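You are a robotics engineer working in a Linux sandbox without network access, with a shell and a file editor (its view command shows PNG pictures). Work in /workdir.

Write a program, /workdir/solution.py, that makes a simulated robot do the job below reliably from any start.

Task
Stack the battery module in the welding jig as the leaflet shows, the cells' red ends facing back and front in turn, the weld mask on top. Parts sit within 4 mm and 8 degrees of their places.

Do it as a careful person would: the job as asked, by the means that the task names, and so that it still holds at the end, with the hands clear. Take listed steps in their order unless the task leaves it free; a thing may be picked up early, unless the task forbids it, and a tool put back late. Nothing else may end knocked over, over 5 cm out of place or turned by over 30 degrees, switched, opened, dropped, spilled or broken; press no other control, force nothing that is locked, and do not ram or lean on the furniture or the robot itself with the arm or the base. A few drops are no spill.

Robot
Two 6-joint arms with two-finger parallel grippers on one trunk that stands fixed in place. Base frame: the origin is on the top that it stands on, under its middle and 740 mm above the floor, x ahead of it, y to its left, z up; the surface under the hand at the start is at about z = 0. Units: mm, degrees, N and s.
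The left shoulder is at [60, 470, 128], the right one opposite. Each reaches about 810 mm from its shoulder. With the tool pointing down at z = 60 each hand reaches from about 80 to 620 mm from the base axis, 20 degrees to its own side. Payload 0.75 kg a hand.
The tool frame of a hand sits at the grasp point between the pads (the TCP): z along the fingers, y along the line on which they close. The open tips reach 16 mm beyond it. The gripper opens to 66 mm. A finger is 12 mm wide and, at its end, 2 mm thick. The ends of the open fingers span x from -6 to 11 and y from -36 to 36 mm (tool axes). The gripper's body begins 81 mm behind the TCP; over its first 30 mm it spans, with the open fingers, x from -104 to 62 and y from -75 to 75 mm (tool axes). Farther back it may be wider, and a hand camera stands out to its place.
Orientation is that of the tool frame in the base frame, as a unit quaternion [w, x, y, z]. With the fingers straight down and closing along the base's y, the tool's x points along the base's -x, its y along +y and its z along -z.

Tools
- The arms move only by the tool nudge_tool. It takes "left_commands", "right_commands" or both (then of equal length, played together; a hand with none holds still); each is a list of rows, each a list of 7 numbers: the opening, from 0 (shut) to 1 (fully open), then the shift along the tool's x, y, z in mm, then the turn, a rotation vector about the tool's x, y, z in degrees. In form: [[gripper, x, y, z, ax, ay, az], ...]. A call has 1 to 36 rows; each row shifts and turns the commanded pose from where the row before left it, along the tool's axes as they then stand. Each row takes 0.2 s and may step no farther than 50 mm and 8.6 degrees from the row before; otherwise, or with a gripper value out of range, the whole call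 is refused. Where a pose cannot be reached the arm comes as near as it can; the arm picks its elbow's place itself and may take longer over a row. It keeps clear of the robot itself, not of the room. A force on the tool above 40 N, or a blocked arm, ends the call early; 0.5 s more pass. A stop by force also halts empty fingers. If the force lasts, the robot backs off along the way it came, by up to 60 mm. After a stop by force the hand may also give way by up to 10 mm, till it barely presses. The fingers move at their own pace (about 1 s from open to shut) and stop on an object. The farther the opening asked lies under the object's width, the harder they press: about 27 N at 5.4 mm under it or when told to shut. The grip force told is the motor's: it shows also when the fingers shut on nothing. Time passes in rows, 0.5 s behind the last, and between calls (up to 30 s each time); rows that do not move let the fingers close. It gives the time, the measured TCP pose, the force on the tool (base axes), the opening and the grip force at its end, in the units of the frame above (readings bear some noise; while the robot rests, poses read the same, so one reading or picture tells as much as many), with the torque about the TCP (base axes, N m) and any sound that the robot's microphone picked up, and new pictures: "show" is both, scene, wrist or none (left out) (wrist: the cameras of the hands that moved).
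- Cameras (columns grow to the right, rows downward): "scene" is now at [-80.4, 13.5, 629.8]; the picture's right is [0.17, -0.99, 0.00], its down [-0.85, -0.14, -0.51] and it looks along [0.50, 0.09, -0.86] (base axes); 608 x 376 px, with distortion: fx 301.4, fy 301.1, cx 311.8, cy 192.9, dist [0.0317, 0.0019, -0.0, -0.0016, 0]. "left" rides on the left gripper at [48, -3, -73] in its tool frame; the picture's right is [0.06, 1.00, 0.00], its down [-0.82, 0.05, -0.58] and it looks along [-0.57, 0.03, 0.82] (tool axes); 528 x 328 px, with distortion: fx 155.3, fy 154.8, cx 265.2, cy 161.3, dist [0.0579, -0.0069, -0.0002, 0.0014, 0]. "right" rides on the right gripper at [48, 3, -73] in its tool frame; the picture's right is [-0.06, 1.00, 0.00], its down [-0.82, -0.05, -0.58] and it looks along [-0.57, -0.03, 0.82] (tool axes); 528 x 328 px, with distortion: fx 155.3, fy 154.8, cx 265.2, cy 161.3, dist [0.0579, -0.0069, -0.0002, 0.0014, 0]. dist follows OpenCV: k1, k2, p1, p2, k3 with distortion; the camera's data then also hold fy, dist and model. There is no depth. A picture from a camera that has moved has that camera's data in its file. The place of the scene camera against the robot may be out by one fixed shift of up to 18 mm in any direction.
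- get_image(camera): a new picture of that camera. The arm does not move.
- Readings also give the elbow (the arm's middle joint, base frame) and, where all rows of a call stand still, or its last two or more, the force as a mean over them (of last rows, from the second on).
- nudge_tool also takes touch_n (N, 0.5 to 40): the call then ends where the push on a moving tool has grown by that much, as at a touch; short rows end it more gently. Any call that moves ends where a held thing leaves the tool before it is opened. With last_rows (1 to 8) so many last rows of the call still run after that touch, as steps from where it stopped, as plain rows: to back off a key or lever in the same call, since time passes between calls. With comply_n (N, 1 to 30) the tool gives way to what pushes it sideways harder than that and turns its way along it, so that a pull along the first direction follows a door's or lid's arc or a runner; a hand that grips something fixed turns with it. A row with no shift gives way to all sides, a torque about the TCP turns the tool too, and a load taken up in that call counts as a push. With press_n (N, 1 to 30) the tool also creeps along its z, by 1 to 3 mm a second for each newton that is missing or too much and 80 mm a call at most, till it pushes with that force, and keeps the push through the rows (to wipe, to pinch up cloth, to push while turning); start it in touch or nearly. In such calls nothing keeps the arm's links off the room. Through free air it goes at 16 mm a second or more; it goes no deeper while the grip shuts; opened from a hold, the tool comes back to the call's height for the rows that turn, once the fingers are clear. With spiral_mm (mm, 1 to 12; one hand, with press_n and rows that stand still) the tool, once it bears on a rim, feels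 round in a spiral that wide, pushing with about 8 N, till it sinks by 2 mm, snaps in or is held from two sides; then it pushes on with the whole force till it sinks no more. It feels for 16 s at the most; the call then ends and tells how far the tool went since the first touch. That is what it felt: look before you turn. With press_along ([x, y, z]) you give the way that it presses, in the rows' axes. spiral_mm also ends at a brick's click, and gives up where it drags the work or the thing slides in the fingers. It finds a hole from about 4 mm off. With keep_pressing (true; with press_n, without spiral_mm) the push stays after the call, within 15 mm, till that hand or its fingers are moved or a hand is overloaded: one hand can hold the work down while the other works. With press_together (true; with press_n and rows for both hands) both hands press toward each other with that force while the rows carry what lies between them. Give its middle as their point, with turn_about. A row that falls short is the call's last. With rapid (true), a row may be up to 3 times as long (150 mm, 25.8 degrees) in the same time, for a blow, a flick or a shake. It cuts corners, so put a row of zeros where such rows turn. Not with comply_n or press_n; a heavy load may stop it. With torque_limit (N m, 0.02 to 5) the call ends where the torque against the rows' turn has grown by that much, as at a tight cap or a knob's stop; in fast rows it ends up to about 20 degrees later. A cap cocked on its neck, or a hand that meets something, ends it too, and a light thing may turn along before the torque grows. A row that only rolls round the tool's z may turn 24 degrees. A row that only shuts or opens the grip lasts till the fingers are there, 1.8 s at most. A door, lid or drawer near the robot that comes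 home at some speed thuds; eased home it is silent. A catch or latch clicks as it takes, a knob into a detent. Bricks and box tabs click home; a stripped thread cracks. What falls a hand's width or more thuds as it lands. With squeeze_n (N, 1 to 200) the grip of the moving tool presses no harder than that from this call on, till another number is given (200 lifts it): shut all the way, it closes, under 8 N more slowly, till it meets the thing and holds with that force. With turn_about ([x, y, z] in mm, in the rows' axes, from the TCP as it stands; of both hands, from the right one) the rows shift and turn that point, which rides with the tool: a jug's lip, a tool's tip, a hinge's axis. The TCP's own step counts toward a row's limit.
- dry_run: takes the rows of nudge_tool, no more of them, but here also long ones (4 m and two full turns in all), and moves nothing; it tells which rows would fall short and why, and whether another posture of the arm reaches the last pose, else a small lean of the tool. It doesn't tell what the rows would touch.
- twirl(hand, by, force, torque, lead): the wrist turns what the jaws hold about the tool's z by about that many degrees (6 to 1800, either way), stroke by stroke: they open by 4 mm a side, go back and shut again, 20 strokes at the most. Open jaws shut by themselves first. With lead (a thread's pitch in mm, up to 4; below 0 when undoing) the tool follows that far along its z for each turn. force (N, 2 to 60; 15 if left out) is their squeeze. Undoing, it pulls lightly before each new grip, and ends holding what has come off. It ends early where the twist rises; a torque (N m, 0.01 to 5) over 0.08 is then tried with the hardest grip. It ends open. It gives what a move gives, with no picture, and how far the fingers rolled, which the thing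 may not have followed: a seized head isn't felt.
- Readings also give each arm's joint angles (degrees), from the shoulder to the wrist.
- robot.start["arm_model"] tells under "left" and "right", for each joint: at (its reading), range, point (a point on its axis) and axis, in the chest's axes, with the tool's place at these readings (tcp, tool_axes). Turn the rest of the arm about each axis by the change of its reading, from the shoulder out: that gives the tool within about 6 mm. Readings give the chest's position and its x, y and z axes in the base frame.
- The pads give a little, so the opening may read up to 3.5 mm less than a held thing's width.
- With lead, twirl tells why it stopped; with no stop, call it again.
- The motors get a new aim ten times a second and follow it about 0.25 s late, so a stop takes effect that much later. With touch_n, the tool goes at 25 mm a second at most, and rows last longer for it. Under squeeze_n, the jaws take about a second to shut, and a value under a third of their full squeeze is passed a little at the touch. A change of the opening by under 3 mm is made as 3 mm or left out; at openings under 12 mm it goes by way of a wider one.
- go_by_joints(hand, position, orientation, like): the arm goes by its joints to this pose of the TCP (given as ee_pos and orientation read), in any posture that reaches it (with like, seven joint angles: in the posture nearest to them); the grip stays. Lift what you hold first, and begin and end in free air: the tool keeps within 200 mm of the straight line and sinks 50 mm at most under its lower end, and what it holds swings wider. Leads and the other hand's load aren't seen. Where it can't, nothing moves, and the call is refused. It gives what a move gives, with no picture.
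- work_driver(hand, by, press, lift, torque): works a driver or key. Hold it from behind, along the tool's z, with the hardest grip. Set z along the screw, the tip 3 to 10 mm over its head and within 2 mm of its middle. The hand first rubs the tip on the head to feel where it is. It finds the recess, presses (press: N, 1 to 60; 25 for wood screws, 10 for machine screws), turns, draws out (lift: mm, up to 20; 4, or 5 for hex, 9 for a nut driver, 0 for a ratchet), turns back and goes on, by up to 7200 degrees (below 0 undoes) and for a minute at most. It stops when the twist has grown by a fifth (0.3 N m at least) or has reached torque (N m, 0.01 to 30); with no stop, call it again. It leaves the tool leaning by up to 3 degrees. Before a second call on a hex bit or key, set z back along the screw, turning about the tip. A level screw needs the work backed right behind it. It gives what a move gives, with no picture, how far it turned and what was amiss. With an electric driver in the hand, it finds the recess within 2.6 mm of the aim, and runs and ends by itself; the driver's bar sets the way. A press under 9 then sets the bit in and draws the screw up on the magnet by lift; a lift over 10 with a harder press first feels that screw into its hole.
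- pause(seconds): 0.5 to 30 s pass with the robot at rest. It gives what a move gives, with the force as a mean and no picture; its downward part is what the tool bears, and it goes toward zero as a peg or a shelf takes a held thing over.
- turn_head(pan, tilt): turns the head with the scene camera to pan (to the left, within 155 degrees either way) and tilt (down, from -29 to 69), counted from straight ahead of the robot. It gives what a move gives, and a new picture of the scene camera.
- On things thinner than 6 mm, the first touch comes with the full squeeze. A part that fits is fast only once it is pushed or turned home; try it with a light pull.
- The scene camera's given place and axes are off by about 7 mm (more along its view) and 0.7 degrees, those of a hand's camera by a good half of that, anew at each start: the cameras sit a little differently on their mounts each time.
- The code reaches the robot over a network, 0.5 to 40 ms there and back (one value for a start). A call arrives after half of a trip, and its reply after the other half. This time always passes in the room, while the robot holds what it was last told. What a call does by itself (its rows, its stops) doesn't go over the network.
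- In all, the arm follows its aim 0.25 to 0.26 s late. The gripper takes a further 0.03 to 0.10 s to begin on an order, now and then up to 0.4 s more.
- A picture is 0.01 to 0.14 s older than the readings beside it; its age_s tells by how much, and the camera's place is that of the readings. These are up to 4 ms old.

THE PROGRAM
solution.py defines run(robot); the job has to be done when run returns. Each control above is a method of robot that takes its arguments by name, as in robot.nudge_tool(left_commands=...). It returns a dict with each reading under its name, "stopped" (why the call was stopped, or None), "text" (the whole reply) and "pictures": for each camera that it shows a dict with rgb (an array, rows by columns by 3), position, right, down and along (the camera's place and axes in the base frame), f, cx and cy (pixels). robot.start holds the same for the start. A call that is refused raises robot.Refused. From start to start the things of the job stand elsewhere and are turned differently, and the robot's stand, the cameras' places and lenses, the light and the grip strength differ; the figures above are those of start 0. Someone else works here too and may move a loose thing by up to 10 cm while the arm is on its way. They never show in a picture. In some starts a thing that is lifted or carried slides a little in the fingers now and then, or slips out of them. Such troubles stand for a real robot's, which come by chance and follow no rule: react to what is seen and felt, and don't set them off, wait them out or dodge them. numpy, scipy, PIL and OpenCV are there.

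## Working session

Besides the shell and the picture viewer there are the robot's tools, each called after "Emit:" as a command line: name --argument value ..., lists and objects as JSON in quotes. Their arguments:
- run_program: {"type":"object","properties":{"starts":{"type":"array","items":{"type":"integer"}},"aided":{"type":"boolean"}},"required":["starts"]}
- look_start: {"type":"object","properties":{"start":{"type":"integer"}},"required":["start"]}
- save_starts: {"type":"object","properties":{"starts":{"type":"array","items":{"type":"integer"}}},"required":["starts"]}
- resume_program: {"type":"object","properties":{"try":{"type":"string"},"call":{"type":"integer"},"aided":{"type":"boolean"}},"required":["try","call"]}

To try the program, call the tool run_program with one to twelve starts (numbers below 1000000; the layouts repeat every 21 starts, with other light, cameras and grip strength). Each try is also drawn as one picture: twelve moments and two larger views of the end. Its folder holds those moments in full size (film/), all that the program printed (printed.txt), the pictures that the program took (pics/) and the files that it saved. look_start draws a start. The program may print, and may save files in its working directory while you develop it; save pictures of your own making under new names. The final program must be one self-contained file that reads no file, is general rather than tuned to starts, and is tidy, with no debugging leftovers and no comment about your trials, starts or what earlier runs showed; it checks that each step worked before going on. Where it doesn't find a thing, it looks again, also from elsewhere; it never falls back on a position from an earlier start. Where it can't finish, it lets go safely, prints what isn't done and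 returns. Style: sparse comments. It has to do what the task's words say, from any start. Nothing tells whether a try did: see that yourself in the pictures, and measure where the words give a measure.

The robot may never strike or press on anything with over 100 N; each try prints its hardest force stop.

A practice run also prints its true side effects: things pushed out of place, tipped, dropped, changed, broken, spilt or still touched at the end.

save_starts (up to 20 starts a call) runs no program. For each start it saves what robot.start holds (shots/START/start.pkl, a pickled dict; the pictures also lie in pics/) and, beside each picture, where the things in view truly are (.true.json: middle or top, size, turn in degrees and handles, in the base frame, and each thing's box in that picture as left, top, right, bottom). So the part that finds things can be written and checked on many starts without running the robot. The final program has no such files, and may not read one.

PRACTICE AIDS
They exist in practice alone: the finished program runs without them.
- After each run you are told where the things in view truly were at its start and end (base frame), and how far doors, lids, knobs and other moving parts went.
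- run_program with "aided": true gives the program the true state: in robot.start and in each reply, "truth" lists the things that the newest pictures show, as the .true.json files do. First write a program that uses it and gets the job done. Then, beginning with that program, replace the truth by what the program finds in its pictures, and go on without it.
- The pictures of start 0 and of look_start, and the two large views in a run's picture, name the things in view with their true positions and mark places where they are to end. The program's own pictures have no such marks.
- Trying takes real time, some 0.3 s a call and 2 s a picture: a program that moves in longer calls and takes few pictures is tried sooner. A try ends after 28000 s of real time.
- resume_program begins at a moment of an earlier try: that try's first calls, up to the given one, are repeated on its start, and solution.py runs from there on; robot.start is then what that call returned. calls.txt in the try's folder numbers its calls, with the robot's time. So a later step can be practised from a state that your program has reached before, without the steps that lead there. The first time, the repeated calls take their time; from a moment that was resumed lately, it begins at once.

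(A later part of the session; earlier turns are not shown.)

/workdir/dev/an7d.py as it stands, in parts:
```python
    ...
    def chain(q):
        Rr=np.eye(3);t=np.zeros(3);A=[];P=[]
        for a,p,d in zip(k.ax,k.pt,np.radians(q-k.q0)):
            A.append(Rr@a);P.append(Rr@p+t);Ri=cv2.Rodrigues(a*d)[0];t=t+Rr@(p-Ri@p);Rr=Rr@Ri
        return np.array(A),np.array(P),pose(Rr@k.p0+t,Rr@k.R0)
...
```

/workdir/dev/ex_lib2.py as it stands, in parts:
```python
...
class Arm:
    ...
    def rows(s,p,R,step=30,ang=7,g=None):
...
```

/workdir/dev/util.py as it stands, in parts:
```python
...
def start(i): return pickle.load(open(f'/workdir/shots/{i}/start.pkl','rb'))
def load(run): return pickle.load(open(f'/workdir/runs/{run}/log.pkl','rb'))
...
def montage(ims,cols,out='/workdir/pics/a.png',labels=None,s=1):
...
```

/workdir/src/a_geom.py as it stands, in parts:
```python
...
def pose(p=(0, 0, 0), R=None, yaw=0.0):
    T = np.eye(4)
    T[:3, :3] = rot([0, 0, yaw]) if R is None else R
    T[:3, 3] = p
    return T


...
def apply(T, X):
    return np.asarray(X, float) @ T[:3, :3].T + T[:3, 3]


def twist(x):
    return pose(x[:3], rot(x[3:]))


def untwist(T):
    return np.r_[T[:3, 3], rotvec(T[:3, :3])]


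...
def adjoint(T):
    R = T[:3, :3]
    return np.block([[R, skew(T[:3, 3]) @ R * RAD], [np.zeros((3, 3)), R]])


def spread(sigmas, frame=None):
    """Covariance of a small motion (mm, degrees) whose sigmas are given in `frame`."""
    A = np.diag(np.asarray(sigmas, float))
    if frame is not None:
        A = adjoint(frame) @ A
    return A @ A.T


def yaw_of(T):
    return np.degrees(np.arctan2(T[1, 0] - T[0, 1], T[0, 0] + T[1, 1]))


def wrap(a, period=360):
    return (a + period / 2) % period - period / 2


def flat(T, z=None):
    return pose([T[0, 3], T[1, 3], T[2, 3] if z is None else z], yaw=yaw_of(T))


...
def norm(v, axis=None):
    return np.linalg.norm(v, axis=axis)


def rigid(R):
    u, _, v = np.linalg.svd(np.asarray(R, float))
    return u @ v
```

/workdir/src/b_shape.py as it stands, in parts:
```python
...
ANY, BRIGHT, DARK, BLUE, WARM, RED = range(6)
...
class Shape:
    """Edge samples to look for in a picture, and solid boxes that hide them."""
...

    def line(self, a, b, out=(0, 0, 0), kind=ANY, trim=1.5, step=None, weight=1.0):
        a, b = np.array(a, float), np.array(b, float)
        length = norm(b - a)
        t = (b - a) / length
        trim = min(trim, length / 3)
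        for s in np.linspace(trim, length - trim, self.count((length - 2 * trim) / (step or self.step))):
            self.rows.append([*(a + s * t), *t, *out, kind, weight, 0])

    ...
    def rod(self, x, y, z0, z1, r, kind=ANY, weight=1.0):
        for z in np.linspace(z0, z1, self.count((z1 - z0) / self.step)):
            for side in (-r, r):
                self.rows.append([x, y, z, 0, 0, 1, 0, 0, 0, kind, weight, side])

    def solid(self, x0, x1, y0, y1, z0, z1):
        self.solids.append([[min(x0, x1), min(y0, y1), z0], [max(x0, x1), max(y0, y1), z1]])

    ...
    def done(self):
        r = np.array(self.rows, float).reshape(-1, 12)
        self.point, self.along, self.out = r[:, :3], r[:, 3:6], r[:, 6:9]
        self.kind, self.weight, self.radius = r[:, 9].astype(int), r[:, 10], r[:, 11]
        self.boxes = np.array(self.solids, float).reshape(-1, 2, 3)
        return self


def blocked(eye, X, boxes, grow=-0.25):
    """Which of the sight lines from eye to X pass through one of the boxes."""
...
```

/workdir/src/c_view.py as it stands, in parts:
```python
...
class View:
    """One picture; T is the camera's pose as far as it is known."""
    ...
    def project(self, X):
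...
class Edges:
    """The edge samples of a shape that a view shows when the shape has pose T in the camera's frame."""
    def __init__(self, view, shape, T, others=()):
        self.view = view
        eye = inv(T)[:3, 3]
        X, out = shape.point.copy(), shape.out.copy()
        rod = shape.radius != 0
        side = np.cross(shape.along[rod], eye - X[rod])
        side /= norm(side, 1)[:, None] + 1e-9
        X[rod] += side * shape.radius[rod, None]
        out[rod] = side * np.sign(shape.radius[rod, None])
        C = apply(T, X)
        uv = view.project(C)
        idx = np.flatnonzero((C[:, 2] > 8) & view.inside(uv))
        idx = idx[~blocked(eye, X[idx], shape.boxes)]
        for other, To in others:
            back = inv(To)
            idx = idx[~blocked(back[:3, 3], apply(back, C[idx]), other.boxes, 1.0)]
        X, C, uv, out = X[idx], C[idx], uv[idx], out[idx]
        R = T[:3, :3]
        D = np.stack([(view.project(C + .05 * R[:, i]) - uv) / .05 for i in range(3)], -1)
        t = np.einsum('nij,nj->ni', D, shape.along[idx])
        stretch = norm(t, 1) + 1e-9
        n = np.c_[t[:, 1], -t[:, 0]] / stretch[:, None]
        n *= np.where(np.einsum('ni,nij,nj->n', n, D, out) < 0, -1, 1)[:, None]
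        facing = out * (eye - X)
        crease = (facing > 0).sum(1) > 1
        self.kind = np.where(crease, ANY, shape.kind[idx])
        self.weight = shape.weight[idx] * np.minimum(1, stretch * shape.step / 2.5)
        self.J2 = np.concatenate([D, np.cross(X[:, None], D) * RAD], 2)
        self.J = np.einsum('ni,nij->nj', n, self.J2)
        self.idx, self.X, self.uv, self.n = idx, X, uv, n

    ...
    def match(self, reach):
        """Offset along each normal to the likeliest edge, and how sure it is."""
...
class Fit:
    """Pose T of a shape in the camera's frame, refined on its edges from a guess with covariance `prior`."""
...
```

View /workdir/pics/a.png

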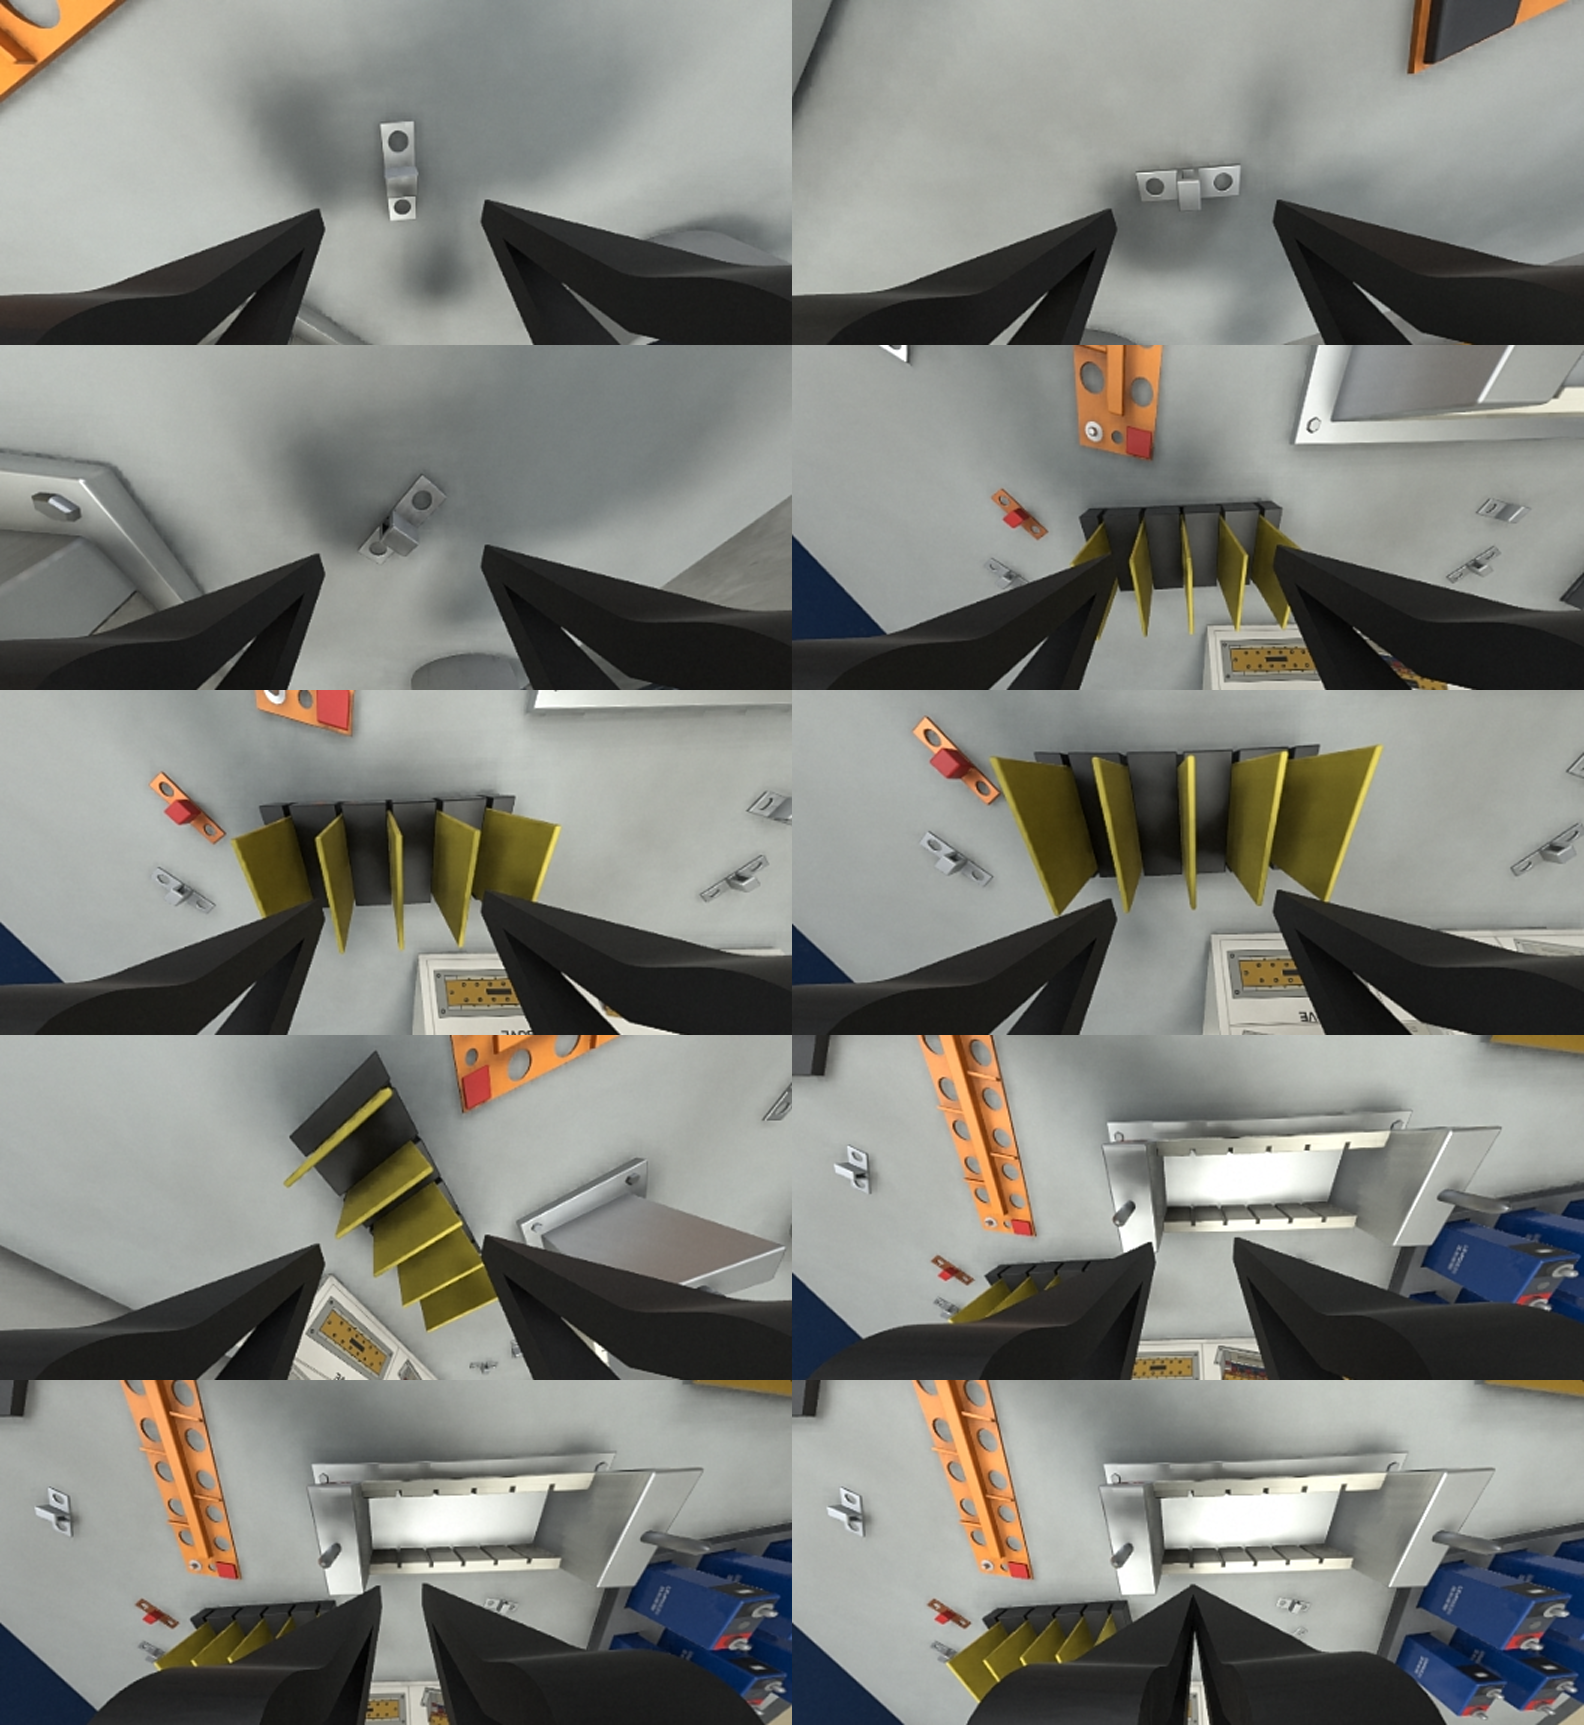

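```bash
cd /workdir; python3 - <<'E'
s=open('src/b_shape.py').read()
s=s.replace("""    def line(self, a, b, out=(0, 0, 0), kind=ANY, trim=1.5, step=None, weight=1.0):""","""    def line(self, a, b, out=(0, 0, 0), kind=ANY, trim=1.5, step=None, weight=1.0, bevel=0.0):""")
s=s.replace("self.rows.append([*(a + s * t), *t, *out, kind, weight, 0])","self.rows.append([*(a + s * t), *t, *out, kind, weight, bevel])")
open('src/b_shape.py','w').write(s)
s=open('src/c_view.py').read()
old=s[s.index("        X, out = shape.point.copy()"):s.index("        C = apply(T, X)")]
new='''        sight = eye - shape.point
        side = np.cross(shape.along, sight)
        side /= norm(side, 1)[:, None] + 1e-9
        side *= np.sign((side * shape.out).sum(1) + 1e-6 * shape.radius + 1e-9)[:, None]
        crease = (shape.out * sight > 0).sum(1) > 1
        crease &= np.abs(shape.out).sum(1) > 1.9
        out = np.where(crease[:, None], shape.out * .71, side)
        X = shape.point + (out - shape.out) * np.abs(shape.radius)[:, None]
'''
s=s.replace(old,new)
s=s.replace("idx = idx[~blocked(eye, X[idx], shape.boxes)]","idx = idx[~blocked(eye, (X + shape.out * shape.radius[:, None] * .9)[idx], shape.boxes)]")
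s=s.replace("""        facing = out * (eye - X)
        crease = (facing > 0).sum(1) > 1
        self.kind = np.where(crease, ANY, shape.kind[idx])
        self.weight = shape.weight[idx] * np.minimum(1, stretch * shape.step / 2.5)
""","""        self.kind = np.where(crease[idx], ANY, shape.kind[idx])
        self.weight = shape.weight[idx] * np.minimum(1, stretch * shape.step / 2.5) * np.where(crease[idx], .4, 1)
""")
open('src/c_view.py','w').write(s)
E
cat > src/e_kin.py <<'E'


# ---------------------------------------------------------------- kinematics and estimation

JOINTS = [0, 1, 3, 4, 5, 6]


class Chain:
    """The six moving joints of an arm."""

    def __init__(self, model, chest):
        self.zero = np.array(model['at'], float)[JOINTS]
        self.point = np.array(model['point'], float)[JOINTS] + chest
        self.axis = np.array(model['axis'], float)[JOINTS]
        self.axis /= norm(self.axis, 1)[:, None]
        self.low, self.high = np.array(model['range'], float)[JOINTS].T + [[3], [-3]]
        self.tool = pose(np.array(model['tcp']) + chest, rigid(np.array(model['tool_axes']).T))

    def links(self, q):
        R, t, axes, points = np.eye(3), np.zeros(3), [], []
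        for a, p, d in zip(self.axis, self.point, q - self.zero):
            axes.append(R @ a)
            points.append(R @ p + t)
            turn = rot(a * d)
            t, R = t + R @ (p - turn @ p), R @ turn
        return np.array(axes), np.array(points), pose(t, R) @ self.tool

    def fk(self, q):
        return self.links(q)[2]

    def jacobian(self, q):
        axes, points, T = self.links(q)
        return T, np.c_[np.cross(axes, T[:3, 3] - points) @ T[:3, :3] * RAD, axes @ T[:3, :3]].T

    def torque(self, q):
        """Torque of the arm's own weight about each joint."""
        axes, points, T = self.links(q)
        tau = np.zeros(6)
        for n, centre, weight in ((2, points[1:3].mean(0), 8), (3, points[[2, 4]].mean(0), 7.5), (6, apply(T, [-10, 0, -120]), 9)):
            tau[:n] += (axes * np.cross(centre - points, [0, 0, -weight / 1000])).sum(1)[:n]
        return tau

    def solve(self, T, q):
        scale = np.array([1, 1, 1, 3, 3, 3.0])
        for _ in range(25):
            here, J = self.jacobian(q)
            miss = untwist(inv(here) @ T) * scale
            if np.abs(miss).max() < 2e-3:
                return q
            J = J * scale[:, None]
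            step = np.linalg.solve(J.T @ J + .01 * np.eye(6), J.T @ miss)
            q = q + step * min(1, 25 / np.abs(step).max())

    def ik(self, T, near=None):
        """Joints for the pose T, elbow up and not stretched out, or None."""
        wrist = apply(T, apply(inv(self.tool), self.point[4])) - self.point[0]
        if norm(apply(T, apply(inv(self.tool), self.point[4])) - self.point[1]) > 597:
            return None
        if near is None:
            near = np.array([self.zero[0], 5, 70, 0, 95, 0.0])
            here = self.fk(near)[:3, 3] - self.point[0]
            near[0] += self.axis[0, 2] * wrap(np.degrees(np.arctan2(wrist[1], wrist[0]) - np.arctan2(here[1], here[0])))
            here, J = self.jacobian(near)
            near[5] = J[5, 5] * yaw_of(inv(here) @ T)
        q = self.solve(T, near)
        if q is None or (q < self.low).any() or (q > self.high).any() or q[2] < 16 or q[4] < 20:
            return None
        return q


class Belief:
    """One Gaussian estimate of all poses and of the errors of arms and cameras."""

    def __init__(self):
        self.value, self.slot, self.cov = {}, {}, np.zeros((0, 0))

    def __getitem__(self, key):
        return self.value[key]

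    def set(self, key, value, cov):
        if key not in self.slot:
            self.slot[key] = slice(len(self.cov), len(self.cov) + 6)
            self.cov = np.pad(self.cov, (0, 6))
        s = self.slot[key]
        self.cov[s], self.cov[:, s] = 0, 0
        self.value[key], self.cov[s, s] = value, cov

    def loosen(self, key, cov):
        s = self.slot[key]
        self.cov[s, s] += cov

    def fade(self, key, keep, cov):
        s = self.slot[key]
        self.value[key] = self.value[key] * keep
        self.cov[s] *= keep
        self.cov[:, s] *= keep
        self.cov[s, s] += (1 - keep ** 2) * cov

    def matrix(self, terms):
        H = np.zeros((6, len(self.cov)))
        for key, block in terms:
            H[:, self.slot[key]] += block
        return H

    def update(self, H, before, change, after):
        """A fit has moved the quantity H x by `change` and its covariance from `before` to `after`."""
        K = self.cov @ H.T @ np.linalg.inv(before)
        self.cov -= K @ (before - after) @ K.T
        self.cov = (self.cov + self.cov.T) / 2
        dx = K @ change
        for key, s in self.slot.items():
            v = self.value[key]
            self.value[key] = v @ twist(dx[s]) if v.ndim == 2 else v + dx[s]
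E
cat > dev/core.py <<'E'
import sys,pickle,json,time,glob
sys.path.insert(0,'/workdir/dev')
for f in sorted(glob.glob('/workdir/src/*.py')): exec(compile(open(f).read(),f,'exec'))
from util import load,pics,montage,zoom,start,plot
np.set_printoptions(precision=2,suppress=True,linewidth=200)
exec(open('/workdir/dev/tools.py').read())
E
cat > dev/tools.py <<'E'
def draw(view,fits,s=3,crop=None,guess=False):
    im=np.clip(view.rgb,0,255).astype('uint8').copy()
    im[view.hidden>0]=im[view.hidden>0]//2+np.array([0,50,0],'uint8')
    im=cv2.resize(im,None,fx=s,fy=s,interpolation=cv2.INTER_CUBIC)
    for f in fits:
        if guess:
            for u in Edges(view,f.shape,f.guess,f.others).uv: cv2.circle(im,tuple(np.round((u+.5)*s-.5).astype(int).tolist()),0,(0,255,255),-1)
        if not hasattr(f,'edges'): continue
        for u,r in zip(f.edges.uv,f.offset):
            c=(255,0,0) if np.isnan(r) else (0,200,0) if abs(r)<.5 else (255,0,255)
            cv2.circle(im,tuple(np.round((u+.5)*s-.5).astype(int).tolist()),1,c,-1)
    if crop: im=im[int(crop[1]*s):int((crop[1]+crop[3])*s),int(crop[0]*s):int((crop[0]+crop[2])*s)]
    return im
def geomfit(build,g,free,items,iters=4,verbose=True,reach=2.5):
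    """items: list of [view,T,prior,others]; joint refinement of geometry parameters and poses (priors stay at the first T)"""
    counts=[];orig=Shape.count
    def rec(self,n): c=orig(self,n);counts.append(c);return c
    g=dict(g);T0=[it[1] for it in items]
    for it in range(iters):
        counts.clear();Shape.count=rec;S=build(g);dS=[]
        for k in free:
            c=iter(counts);Shape.count=lambda self,n:next(c)
            dS.append(build({**g,k:g[k]+.01}))
        Shape.count=orig
        H=np.eye(len(free))*.02;b=np.zeros(len(free));fits=[]
        for item,Tp in zip(items,T0):
            v,T,prior,others=item[:4]
            f=Fit(v,S,Tp,prior,others,wide=True);fits.append(f)
            if f.score<.15: continue
            item[1]=f.T;e=Edges(v,S,f.T,others);d,sure=e.match(np.full(len(e.uv),reach if it<iters-2 else 1.5))
            Jg=[]
            for s2 in dS:
                dX=(s2.point-S.point)[e.idx]/.01;dr=(s2.radius-S.radius)[e.idx]/.01
                rad=S.radius[e.idx];dX=dX+(e.X-S.point[e.idx])*(dr/np.where(rad==0,1,rad))[:,None]
                Jg.append((e.J[:,:3]*dX).sum(1))
            Jg=np.array(Jg).T;w=e.weight*sure/(1+(d/.6)**2);w*=min(1,150/w.sum())/.49
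            info=np.linalg.inv(prior+1e-8*np.eye(6));x0=untwist(inv(Tp)@f.T)
            A=e.J.T@(e.J*w[:,None])+info;B=e.J.T@(Jg*w[:,None])
            H+=Jg.T@(Jg*w[:,None])-B.T@np.linalg.solve(A,B);b+=Jg.T@(w*d)-B.T@np.linalg.solve(A,e.J.T@(w*d)-info@x0)
        x=np.linalg.solve(H,b);sd=np.sqrt(np.diag(np.linalg.inv(H)))
        for k,dx in zip(free,x): g[k]+=dx
        if verbose and it in(0,iters-1): print(' '.join(f'{k}={g[k]:.2f}({s:.2f})' for k,s in zip(free,sd)));print('  scores',np.array([f.score for f in fits]))
    return g,fits
E
cat > src/f_arm.py <<'E'


MOUNT = {'left': pose([48, -3, -72.5], rot([-28.0, -26.4, 83.63])), 'right': pose([48, 3, -73], rot([-26.85, -28.5, 90.22]))}
SLACK = spread([.5, .5, .6, .2, .2, .15])
FINGER_OUTLINE = np.array([[10, 1.5, 15.9], [10, 0, 16.6], [-.2, -.6, 15], [-22.6, 5.5, -51.5], [-22, 70, -55],
                           [20, 70, -45], [21.5, 36, -35], [19.8, 23.4, -34.4]])


def finger_shape(width):
    s = Shape(2.0)
    for e in (-1, 1):
        for a, b, out, step in (((10, 1.5, 15.9), (18.4, 20.1, -26.8), (1, 0, 0), 2), ((8, -.1, 16.3), (1.8, -.4, 15.3), (0, 0, 1), 1),
                                ((.6, -.4, 16.1), (-20.3, 4.9, -44.8), (-1, 0, 0), 2), ((6.2, 7.4, -55.2), (17.9, 7.65, -55.1), (0, 0, 1), 1),
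                                ((12.4, 6.3, -43.9), (20.2, 7.3, -52.3), (-1, 0, 0), 1), ((8.5, 5.5, -29.9), (11.2, 5.9, -41.6), (-1, 0, 0), 1)):
            a, b = ((np.array(p) + [0, width / 2, 0]) * [1, e, 1] for p in (a, b))
            s.line(a, b, out, DARK, trim=1, step=step)
    return s.done()


class Arm:
    """An arm with its camera. Poses are true ones: the readings, corrected by what the camera has shown."""

    def __init__(self, robot, hand, belief):
        self.robot, self.hand, self.belief = robot, hand, belief
        self.chain = Chain(robot.start['arm_model'][hand], np.array(robot.start['chest position'], float))
        self.offset, self.flex, self.slack, self.mount = ((hand, k) for k in ('offset', 'flex', 'slack', 'mount'))
        belief.set(self.mount, MOUNT[hand], spread([2.5, 2.5, 4, .3, .3, .3]))
        self.forget(np.zeros(6))
        self.read(robot.start)
        self.pictured = self.q

    def forget(self, offset):
        self.belief.set(self.offset, offset, spread([1, 1, 1.3, 2.2, 2, 2.2]))
        self.belief.set(self.flex, np.array([0, 0, 0, .4, .5, .4]), spread([0, .04, .08, .3, .3, .3]))
        self.belief.set(self.slack, np.zeros(6), SLACK)

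    def read(self, reply):
        w, x, y, z = reply[self.hand + '_orientation']
        T = pose(reply[self.hand + '_ee_pos'], Rotation.from_quat([x, y, z, w]).as_matrix())
        q = np.array(reply[self.hand + '_joint angles'], float)[JOINTS]
        T[:3, :3] = rigid(T[:3, :3] + self.chain.fk(q)[:3, :3])
        fine = self.chain.solve(T, q)
        self.q = q if fine is None else fine
        self.width = reply[self.hand + '_gripper_width']

    def bent(self, q):
        return q + self.belief[self.offset] + self.belief[self.flex] * self.chain.torque(q)

    def tool(self, q=None):
        return self.chain.fk(self.bent(self.q if q is None else q)) @ twist(self.belief[self.slack])

    def joints_for(self, T, near=None):
        q = self.chain.ik(T @ inv(twist(self.belief[self.slack])), near)
        return None if q is None else q - (self.bent(q - self.belief[self.offset]) - q + self.belief[self.offset])

    def view(self, pic):
        view = View(pic)
        view.arm, view.q, view.width = self, self.q, self.width
        way = untwist(inv(self.chain.fk(self.pictured)) @ self.chain.fk(self.q))
        self.belief.fade(self.slack, np.exp(-norm(way[:3]) / 250 - norm(way[3:]) / 90 - .01), SLACK)
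        self.pictured = self.q
        for e in (-1, 1):
            X = (FINGER_OUTLINE + [0, self.width / 2, 0]) * [1, e, 1]
            X = np.concatenate([np.linspace(a, b, 12) for a, b in zip(X, np.roll(X, -1, 0))])
            uv = view.project(apply(inv(self.belief[self.mount]), X))
            cv2.fillPoly(view.hidden, [np.round(uv).astype(np.int32)], 1)
        view.hidden = cv2.dilate(view.hidden, np.ones((5, 5)))
        view.hidden[int(view.c[1] + .3 * view.f[1]):] = 1
        view.T = self.camera(view)[0]
        return view

    def camera(self, view):
        """The camera's pose, and how it hangs on the estimated errors."""
        J = self.chain.jacobian(self.bent(view.q))[1]
        A = adjoint(inv(self.belief[self.mount]))
        return self.tool(view.q) @ self.belief[self.mount], [
            (self.offset, A @ J), (self.flex, A @ J * self.chain.torque(view.q)), (self.slack, A), (self.mount, np.eye(6))]
E
cat > dev/off.py <<'E'
from core import *
class Stub:
    def __init__(s,st): s.start=st
def see(B,v,key,shape,held=False,need=.4,others=()):
    if held: C,terms=B[v.arm.mount],[(v.arm.mount,np.eye(6))]
    else: C,terms=v.arm.camera(v)
    Z=inv(C)@B[key];A=adjoint(inv(Z))
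    H=B.matrix([(k,-A@b) for k,b in terms]+[(key,np.eye(6))])
    S=H@B.cov@H.T+spread([.15,.15,.25,.1,.1,.08])
    f=Fit(v,shape,Z,S,others)
    if f.score>need: B.update(H,f.prior,untwist(inv(Z)@f.T),f.cov)
    v.T=v.arm.camera(v)[0]
    return f
def calib(run,hand,J,S,tags,verbose=False):
    st=start(int(run.split('start')[1]));B=Belief();A=Arm(Stub(st),hand,B);B.set('fingers',np.eye(4),np.zeros((6,6)))
    v=A.view(st['pictures'][hand]);v.hidden[:]=0;f=see(B,v,'fingers',finger_shape(v.width),True)
    print('fingers',round(f.score,2),untwist(inv(MOUNT[hand])@B[A.mount]))
    L=[l for l in load(run) if hand in (l['d'].get('pictures') or {})]
    for rep in range(2):
        A.forget(B[A.offset]);B.set('jig',J if not rep else flat(B['jig'],0),spread([15,15,.01,.01,.01,3]))
        for l in L:
            if not any(t in l['tag'] for t in tags): continue
            A.read(l.get('rd',l['d']));v=A.view(l['d']['pictures'][hand]);f=see(B,v,'jig',S)
            if rep and verbose: print(l['tag'],round(f.score,2),untwist(inv(f.guess@pose([0,0,80]))@f.T@pose([0,0,80])))
    print('off',B[A.offset],'flex',B[A.flex],'mount',untwist(inv(MOUNT[hand])@B[A.mount]),'jig',untwist(B['jig']))
    V={};B.value[A.slack]*=0
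    for i,l in enumerate(L):
        A.read(l.get('rd',l['d']));V[l['tag'][4:] if l['tag'][:4]=='pic_' else l['tag']+str(i)]=A.view(l['d']['pictures'][hand])
    return B,V
E
cat > dev/g_jig.py <<'E'
from off import *
g=dict(BL=149.5,BW=54.2,BH=11.7,PI=95.6,PO=124.4,PW=39.2,PH=119.9,WI=28.7,WO=39.4,WH=70.2,SP=32.15,SD=33.7,SW=2.24,PY=112.4,NH=152,NR=3.9,PB=1,BB=1,WB=.5,FH=11.7)
def jig(g):
    globals().update(g);s=Shape()
    s.block(-BW,BW,-BL,BL,0,BH,step=5,bevel=BB)
    for e in (-1,1):
        s.block(-PW,PW,e*PI,e*PO,BH,PH,step=4,bevel=PB)
        s.rod(0,e*PY,PH+3,NH,NR,DARK)
        s.line((e*WO,-PI,WH),(e*WO,PI,WH),(e,0,1),step=4,bevel=WB)
        s.solid(e*SD,e*WO,-PI,PI,BH,WH)
        s.line((-WI,e*PI,FH),(WI,e*PI,FH),(0,e,0),BRIGHT,step=4)
        for k in range(6):
            y0,y1=(k-3)*SP+SW if k else -PI,(k-2)*SP-SW if k<5 else PI
            s.solid(e*WI,e*WO,y0,y1,BH,WH)
            s.line((e*WI,y0,WH),(e*WI,y1,WH),(-e,0,1),bevel=WB)
            s.line((e*WI,y0,FH),(e*WI,y1,FH),(e,0,0),BRIGHT,step=5)
        for k in range(-2,3):
            for o in (-1,1):
                s.line((e*WI,k*SP+o*SW,WH),(e*SD,k*SP+o*SW,WH),(0,-o,0),BRIGHT,trim=1.2)
                s.line((e*WI,k*SP+o*SW,BH+8),(e*WI,k*SP+o*SW,WH),(0,-o,0),BRIGHT,step=5)
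            s.line((e*SD,k*SP-SW,WH),(e*SD,k*SP+SW,WH),(-e,0,0),BRIGHT)
    return s.done()
if __name__=='__main__':
  for rep in range(2):
    items=[];S=jig(g)
    for run,h,J,tags in (('005_start0','left',pose([253,72,0]),('jig','post')),('006_start10','right',pose([251,-29,0]),('jig','fing')),('007_start10','right',pose([251,-29,0]),('cal',)),('007_start17','right',pose([238,-18,0]),('cal',))):
        B,V=calib(run,h,J,S,tags,rep and run=='007_start17')
        for k,v in list(V.items())[-14 if 'cal' in tags else 0:]:
            if any(t in k for t in tags): items.append([v,inv(v.T)@B['jig'],spread([.5,.5,.6,.2,.2,.15],pose([0,0,130])),()])
    g,fits=geomfit(jig,g,[k for k in g if k!='NH'],items,3)
  montage([draw(fits[i].view,[fits[i]],2,(60,0,410,190)) for i in (0,3,8,10,11,14,30,40)],2)
E
cd dev; time python3 g_jig.py
```

```text
fingers 0.78 [ 2.19  1.98 -6.57  0.05  0.29 -0.11]
off [-0.23 -0.08  0.06 -1.21 -0.91  0.98] flex [ 0.    0.01 -0.05  0.29  0.31  0.4 ] mount [ 2.    2.12 -6.32 -0.13  0.41 -0.08] jig [255.43  74.03  -0.    -0.     0.     0.56]
fingers 0.75 [-2.15 -4.73  1.77 -0.02  0.28 -0.22]
off [-0.58 -0.39 -0.23  3.31  0.59 -2.06] flex [ 0.   -0.   -0.    0.26  0.46  0.4 ] mount [-2.35 -4.58  1.85 -0.09  0.38 -0.22] jig [241.78 -25.67  -0.     0.    -0.    -0.26]
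fingers 0.75 [-2.15 -4.73  1.77 -0.02  0.28 -0.22]
off [-0.01 -0.23 -0.16  3.27  0.71 -2.7 ] flex [ 0.   -0.01 -0.03  0.22  0.28  0.41] mount [-2.1  -4.16  2.09 -0.21  0.35 -0.21] jig [237.52 -24.17  -0.     0.    -0.     0.98]
fingers 0.76 [-1.72 -0.83  3.33  0.12 -0.03 -0.06]
off [ 0.49  0.32 -0.48 -1.3  -0.03  1.23] flex [ 0.    0.01 -0.03  0.16  0.28  0.41] mount [-1.65 -0.37  3.69 -0.19 -0.04 -0.05] jig [250.13 -31.22  -0.     0.     0.     0.2 ]
BL=149.63(0.16) BW=54.28(0.07) BH=11.02(0.30) PI=95.92(0.08) PO=124.85(0.10) PW=39.32(0.05) PH=119.11(0.15) WI=28.86(0.03) WO=39.87(0.05) WH=69.37(0.18) SP=32.20(0.03) SD=33.75(0.05) SW=2.25(0.03) PY=112.72(0.10) NR=3.94(0.03) PB=0.58(0.17) BB=0.65(0.37) WB=-0.23(0.15) FH=10.56(0.24)
  scores [0.61 0.49 0.64 0.49 0.58 0.49 0.6  0.59 0.48 0.51 0.43 0.53 0.58 0.54 0.51 0.49 0.55 0.55 0.56 0.56 0.59 0.58 0.54 0.58 0.52 0.66 0.53 0.59 0.54 0.62 0.55 0.57 0.58 0.58 0.46 0.64 0.51 0.59 0.46
 0.58 0.55 0.59 0.52 0.62 0.52 0.56 0.59 0.59 0.44 0.59]
BL=149.51(0.16) BW=54.20(0.07) BH=11.23(0.30) PI=96.22(0.10) PO=124.68(0.11) PW=39.14(0.06) PH=118.68(0.16) WI=29.01(0.03) WO=39.80(0.05) WH=69.47(0.18) SP=32.19(0.03) SD=33.72(0.05) SW=2.24(0.02) PY=112.74(0.10) NR=3.95(0.02) PB=-0.58(0.23) BB=0.54(0.38) WB=-0.48(0.16) FH=10.56(7.07)
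  scores [0.58 0.47 0.61 0.47 0.57 0.47 0.64 0.55 0.49 0.52 0.42 0.55 0.53 0.58 0.52 0.55 0.55 0.52 0.53 0.53 0.55 0.55 0.57 0.61 0.53 0.64 0.59 0.56 0.56 0.62 0.51 0.62 0.58 0.58 0.49 0.62 0.53 0.6  0.47
 0.57 0.55 0.55 0.53 0.61 0.46 0.6  0.57 0.58 0.47 0.58]
fingers 0.78 [ 2.19  1.98 -6.57  0.05  0.29 -0.11]
off [-0.27  0.22 -0.34 -1.23 -0.81  0.95] flex [ 0.    0.01 -0.03  0.27  0.39  0.4 ] mount [ 2.02  1.98 -6.44 -0.2   0.41 -0.08] jig [256.52  72.95  -0.    -0.     0.     0.55]
fingers 0.75 [-2.15 -4.73  1.77 -0.02  0.28 -0.22]
off [-0.31 -0.36 -0.07  3.62  0.21 -2.07] flex [ 0.   -0.01  0.    0.27  0.46  0.4 ] mount [-2.25 -4.8   1.87 -0.17  0.34 -0.23] jig [238.73 -22.74   0.    -0.    -0.    -0.11]
fingers 0.75 [-2.15 -4.73  1.77 -0.02  0.28 -0.22]
off [ 0.39 -0.47  0.17  3.32  0.39 -2.59] flex [ 0.   -0.01 -0.04  0.25  0.25  0.37] mount [-2.11 -4.38  2.01 -0.23  0.34 -0.21] jig [234.25 -22.29  -0.    -0.    -0.     1.26]
fingers 0.76 [-1.72 -0.83  3.33  0.12 -0.03 -0.06]
cal 0.54 [-1.02 -0.63 -1.84  0.04 -0.03  0.1 ]
cal 0.54 [-0.24  0.02  0.11 -0.09 -0.01 -0.02]
cal 0.78 [ 0.78  1.07  0.6   0.1  -0.12 -0.03]
cal 0.64 [0.13 0.11 0.17 0.05 0.03 0.12]
cal 0.52 [ 0.45 -1.16 -0.1  -0.21 -0.04 -0.17]
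cal 0.61 [-0.08 -1.31  0.31 -0.2   0.15  0.16]
cal 0.63 [-0.3   0.21 -0.24  0.07  0.01 -0.06]
cal 0.7 [ 0.34 -0.26 -0.13 -0.04  0.17  0.05]
cal 0.63 [ 0.07  0.99  0.11  0.07  0.03 -0.17]
cal 0.68 [-0.12 -0.66  0.32 -0.09  0.04 -0.04]
cal 0.51 [ 0.53  0.18  0.15  0.02 -0.09  0.05]
cal 0.71 [0.4  0.12 0.36 0.1  0.11 0.06]
cal 0.47 [ 0.43 -0.31 -0.02 -0.06 -0.1   0.07]
cal 0.66 [-0.19 -0.17  0.19 -0.03  0.05 -0.07]
cal 0.55 [-0.47 -0.2  -0.13 -0.03 -0.1  -0.01]
cal 0.5 [-0.4  -0.01  0.04  0.03 -0.01  0.06]
cal 0.52 [ 0.38 -0.16 -0.1  -0.03 -0.09 -0.03]
cal 0.66 [-0.54  0.28  0.08  0.03  0.08 -0.02]
cal 0.57 [ 0.    0.43  0.13 -0.03 -0.03 -0.16]
cal 0.64 [-0.56 -0.33 -0.39 -0.09  0.    0.01]
cal 0.6 [ 0.09  0.1  -0.15 -0.01  0.   -0.03]
cal 0.58 [-0.14 -0.23 -0.15  0.17  0.05  0.  ]
cal 0.37 [ 0.38 -0.17  0.14 -0.02 -0.07  0.01]
cal 0.67 [-0.15  0.48  0.11  0.08  0.07 -0.02]
off [ 0.58  0.29 -0.31 -1.2  -0.31  1.34] flex [ 0.   -0.   -0.02  0.15  0.25  0.38] mount [-1.5  -0.64  3.57 -0.22 -0.08 -0.05] jig [249.24 -29.71  -0.     0.    -0.     0.14]
BL=149.61(0.16) BW=54.26(0.08) BH=10.62(0.31) PI=96.22(7.07) PO=124.68(7.07) PW=39.14(7.07) PH=118.68(7.07) WI=29.16(0.04) WO=39.80(7.07) WH=69.11(0.19) SP=32.27(0.03) SD=33.78(0.04) SW=2.24(0.02) PY=113.01(0.11) NR=3.95(0.02) PB=-0.58(7.07) BB=0.19(0.40) WB=-0.48(7.07) FH=10.56(7.07)
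  scores [0.63 0.54 0.63 0.5  0.62 0.47 0.66 0.54 0.6  0.67 0.49 0.57 0.59 0.58 0.53 0.62 0.65 0.6  0.58 0.57 0.59 0.58 0.53 0.71 0.55 0.68 0.59 0.57 0.53 0.68 0.59 0.66 0.57 0.6  0.39 0.7  0.51 0.71 0.47
 0.66 0.55 0.5  0.52 0.65 0.57 0.64 0.6  0.58 0.37 0.67]
BL=149.52(0.19) BW=54.23(0.08) BH=11.35(0.98) PI=95.93(0.11) PO=124.68(7.07) PW=39.14(7.07) PH=118.68(7.07) WI=28.99(0.04) WO=39.80(7.07) WH=69.04(0.19) SP=32.26(0.03) SD=33.79(0.04) SW=2.25(0.02) PY=112.99(0.11) NR=3.94(0.02) PB=-0.58(7.07) BB=-1.09(1.30) WB=-0.48(7.07) FH=10.40(0.29)
  scores [0.67 0.56 0.66 0.55 0.64 0.52 0.62 0.59 0.53 0.56 0.44 0.52 0.64 0.52 0.53 0.51 0.66 0.63 0.62 0.62 0.63 0.63 0.5  0.66 0.51 0.7  0.52 0.63 0.51 0.68 0.63 0.57 0.58 0.61 0.36 0.73 0.49 0.66 0.44
 0.69 0.53 0.59 0.51 0.69 0.62 0.59 0.61 0.58 0.33 0.68]
real	0m44.891s
user	0m45.979s
sys	0m1.728s
```

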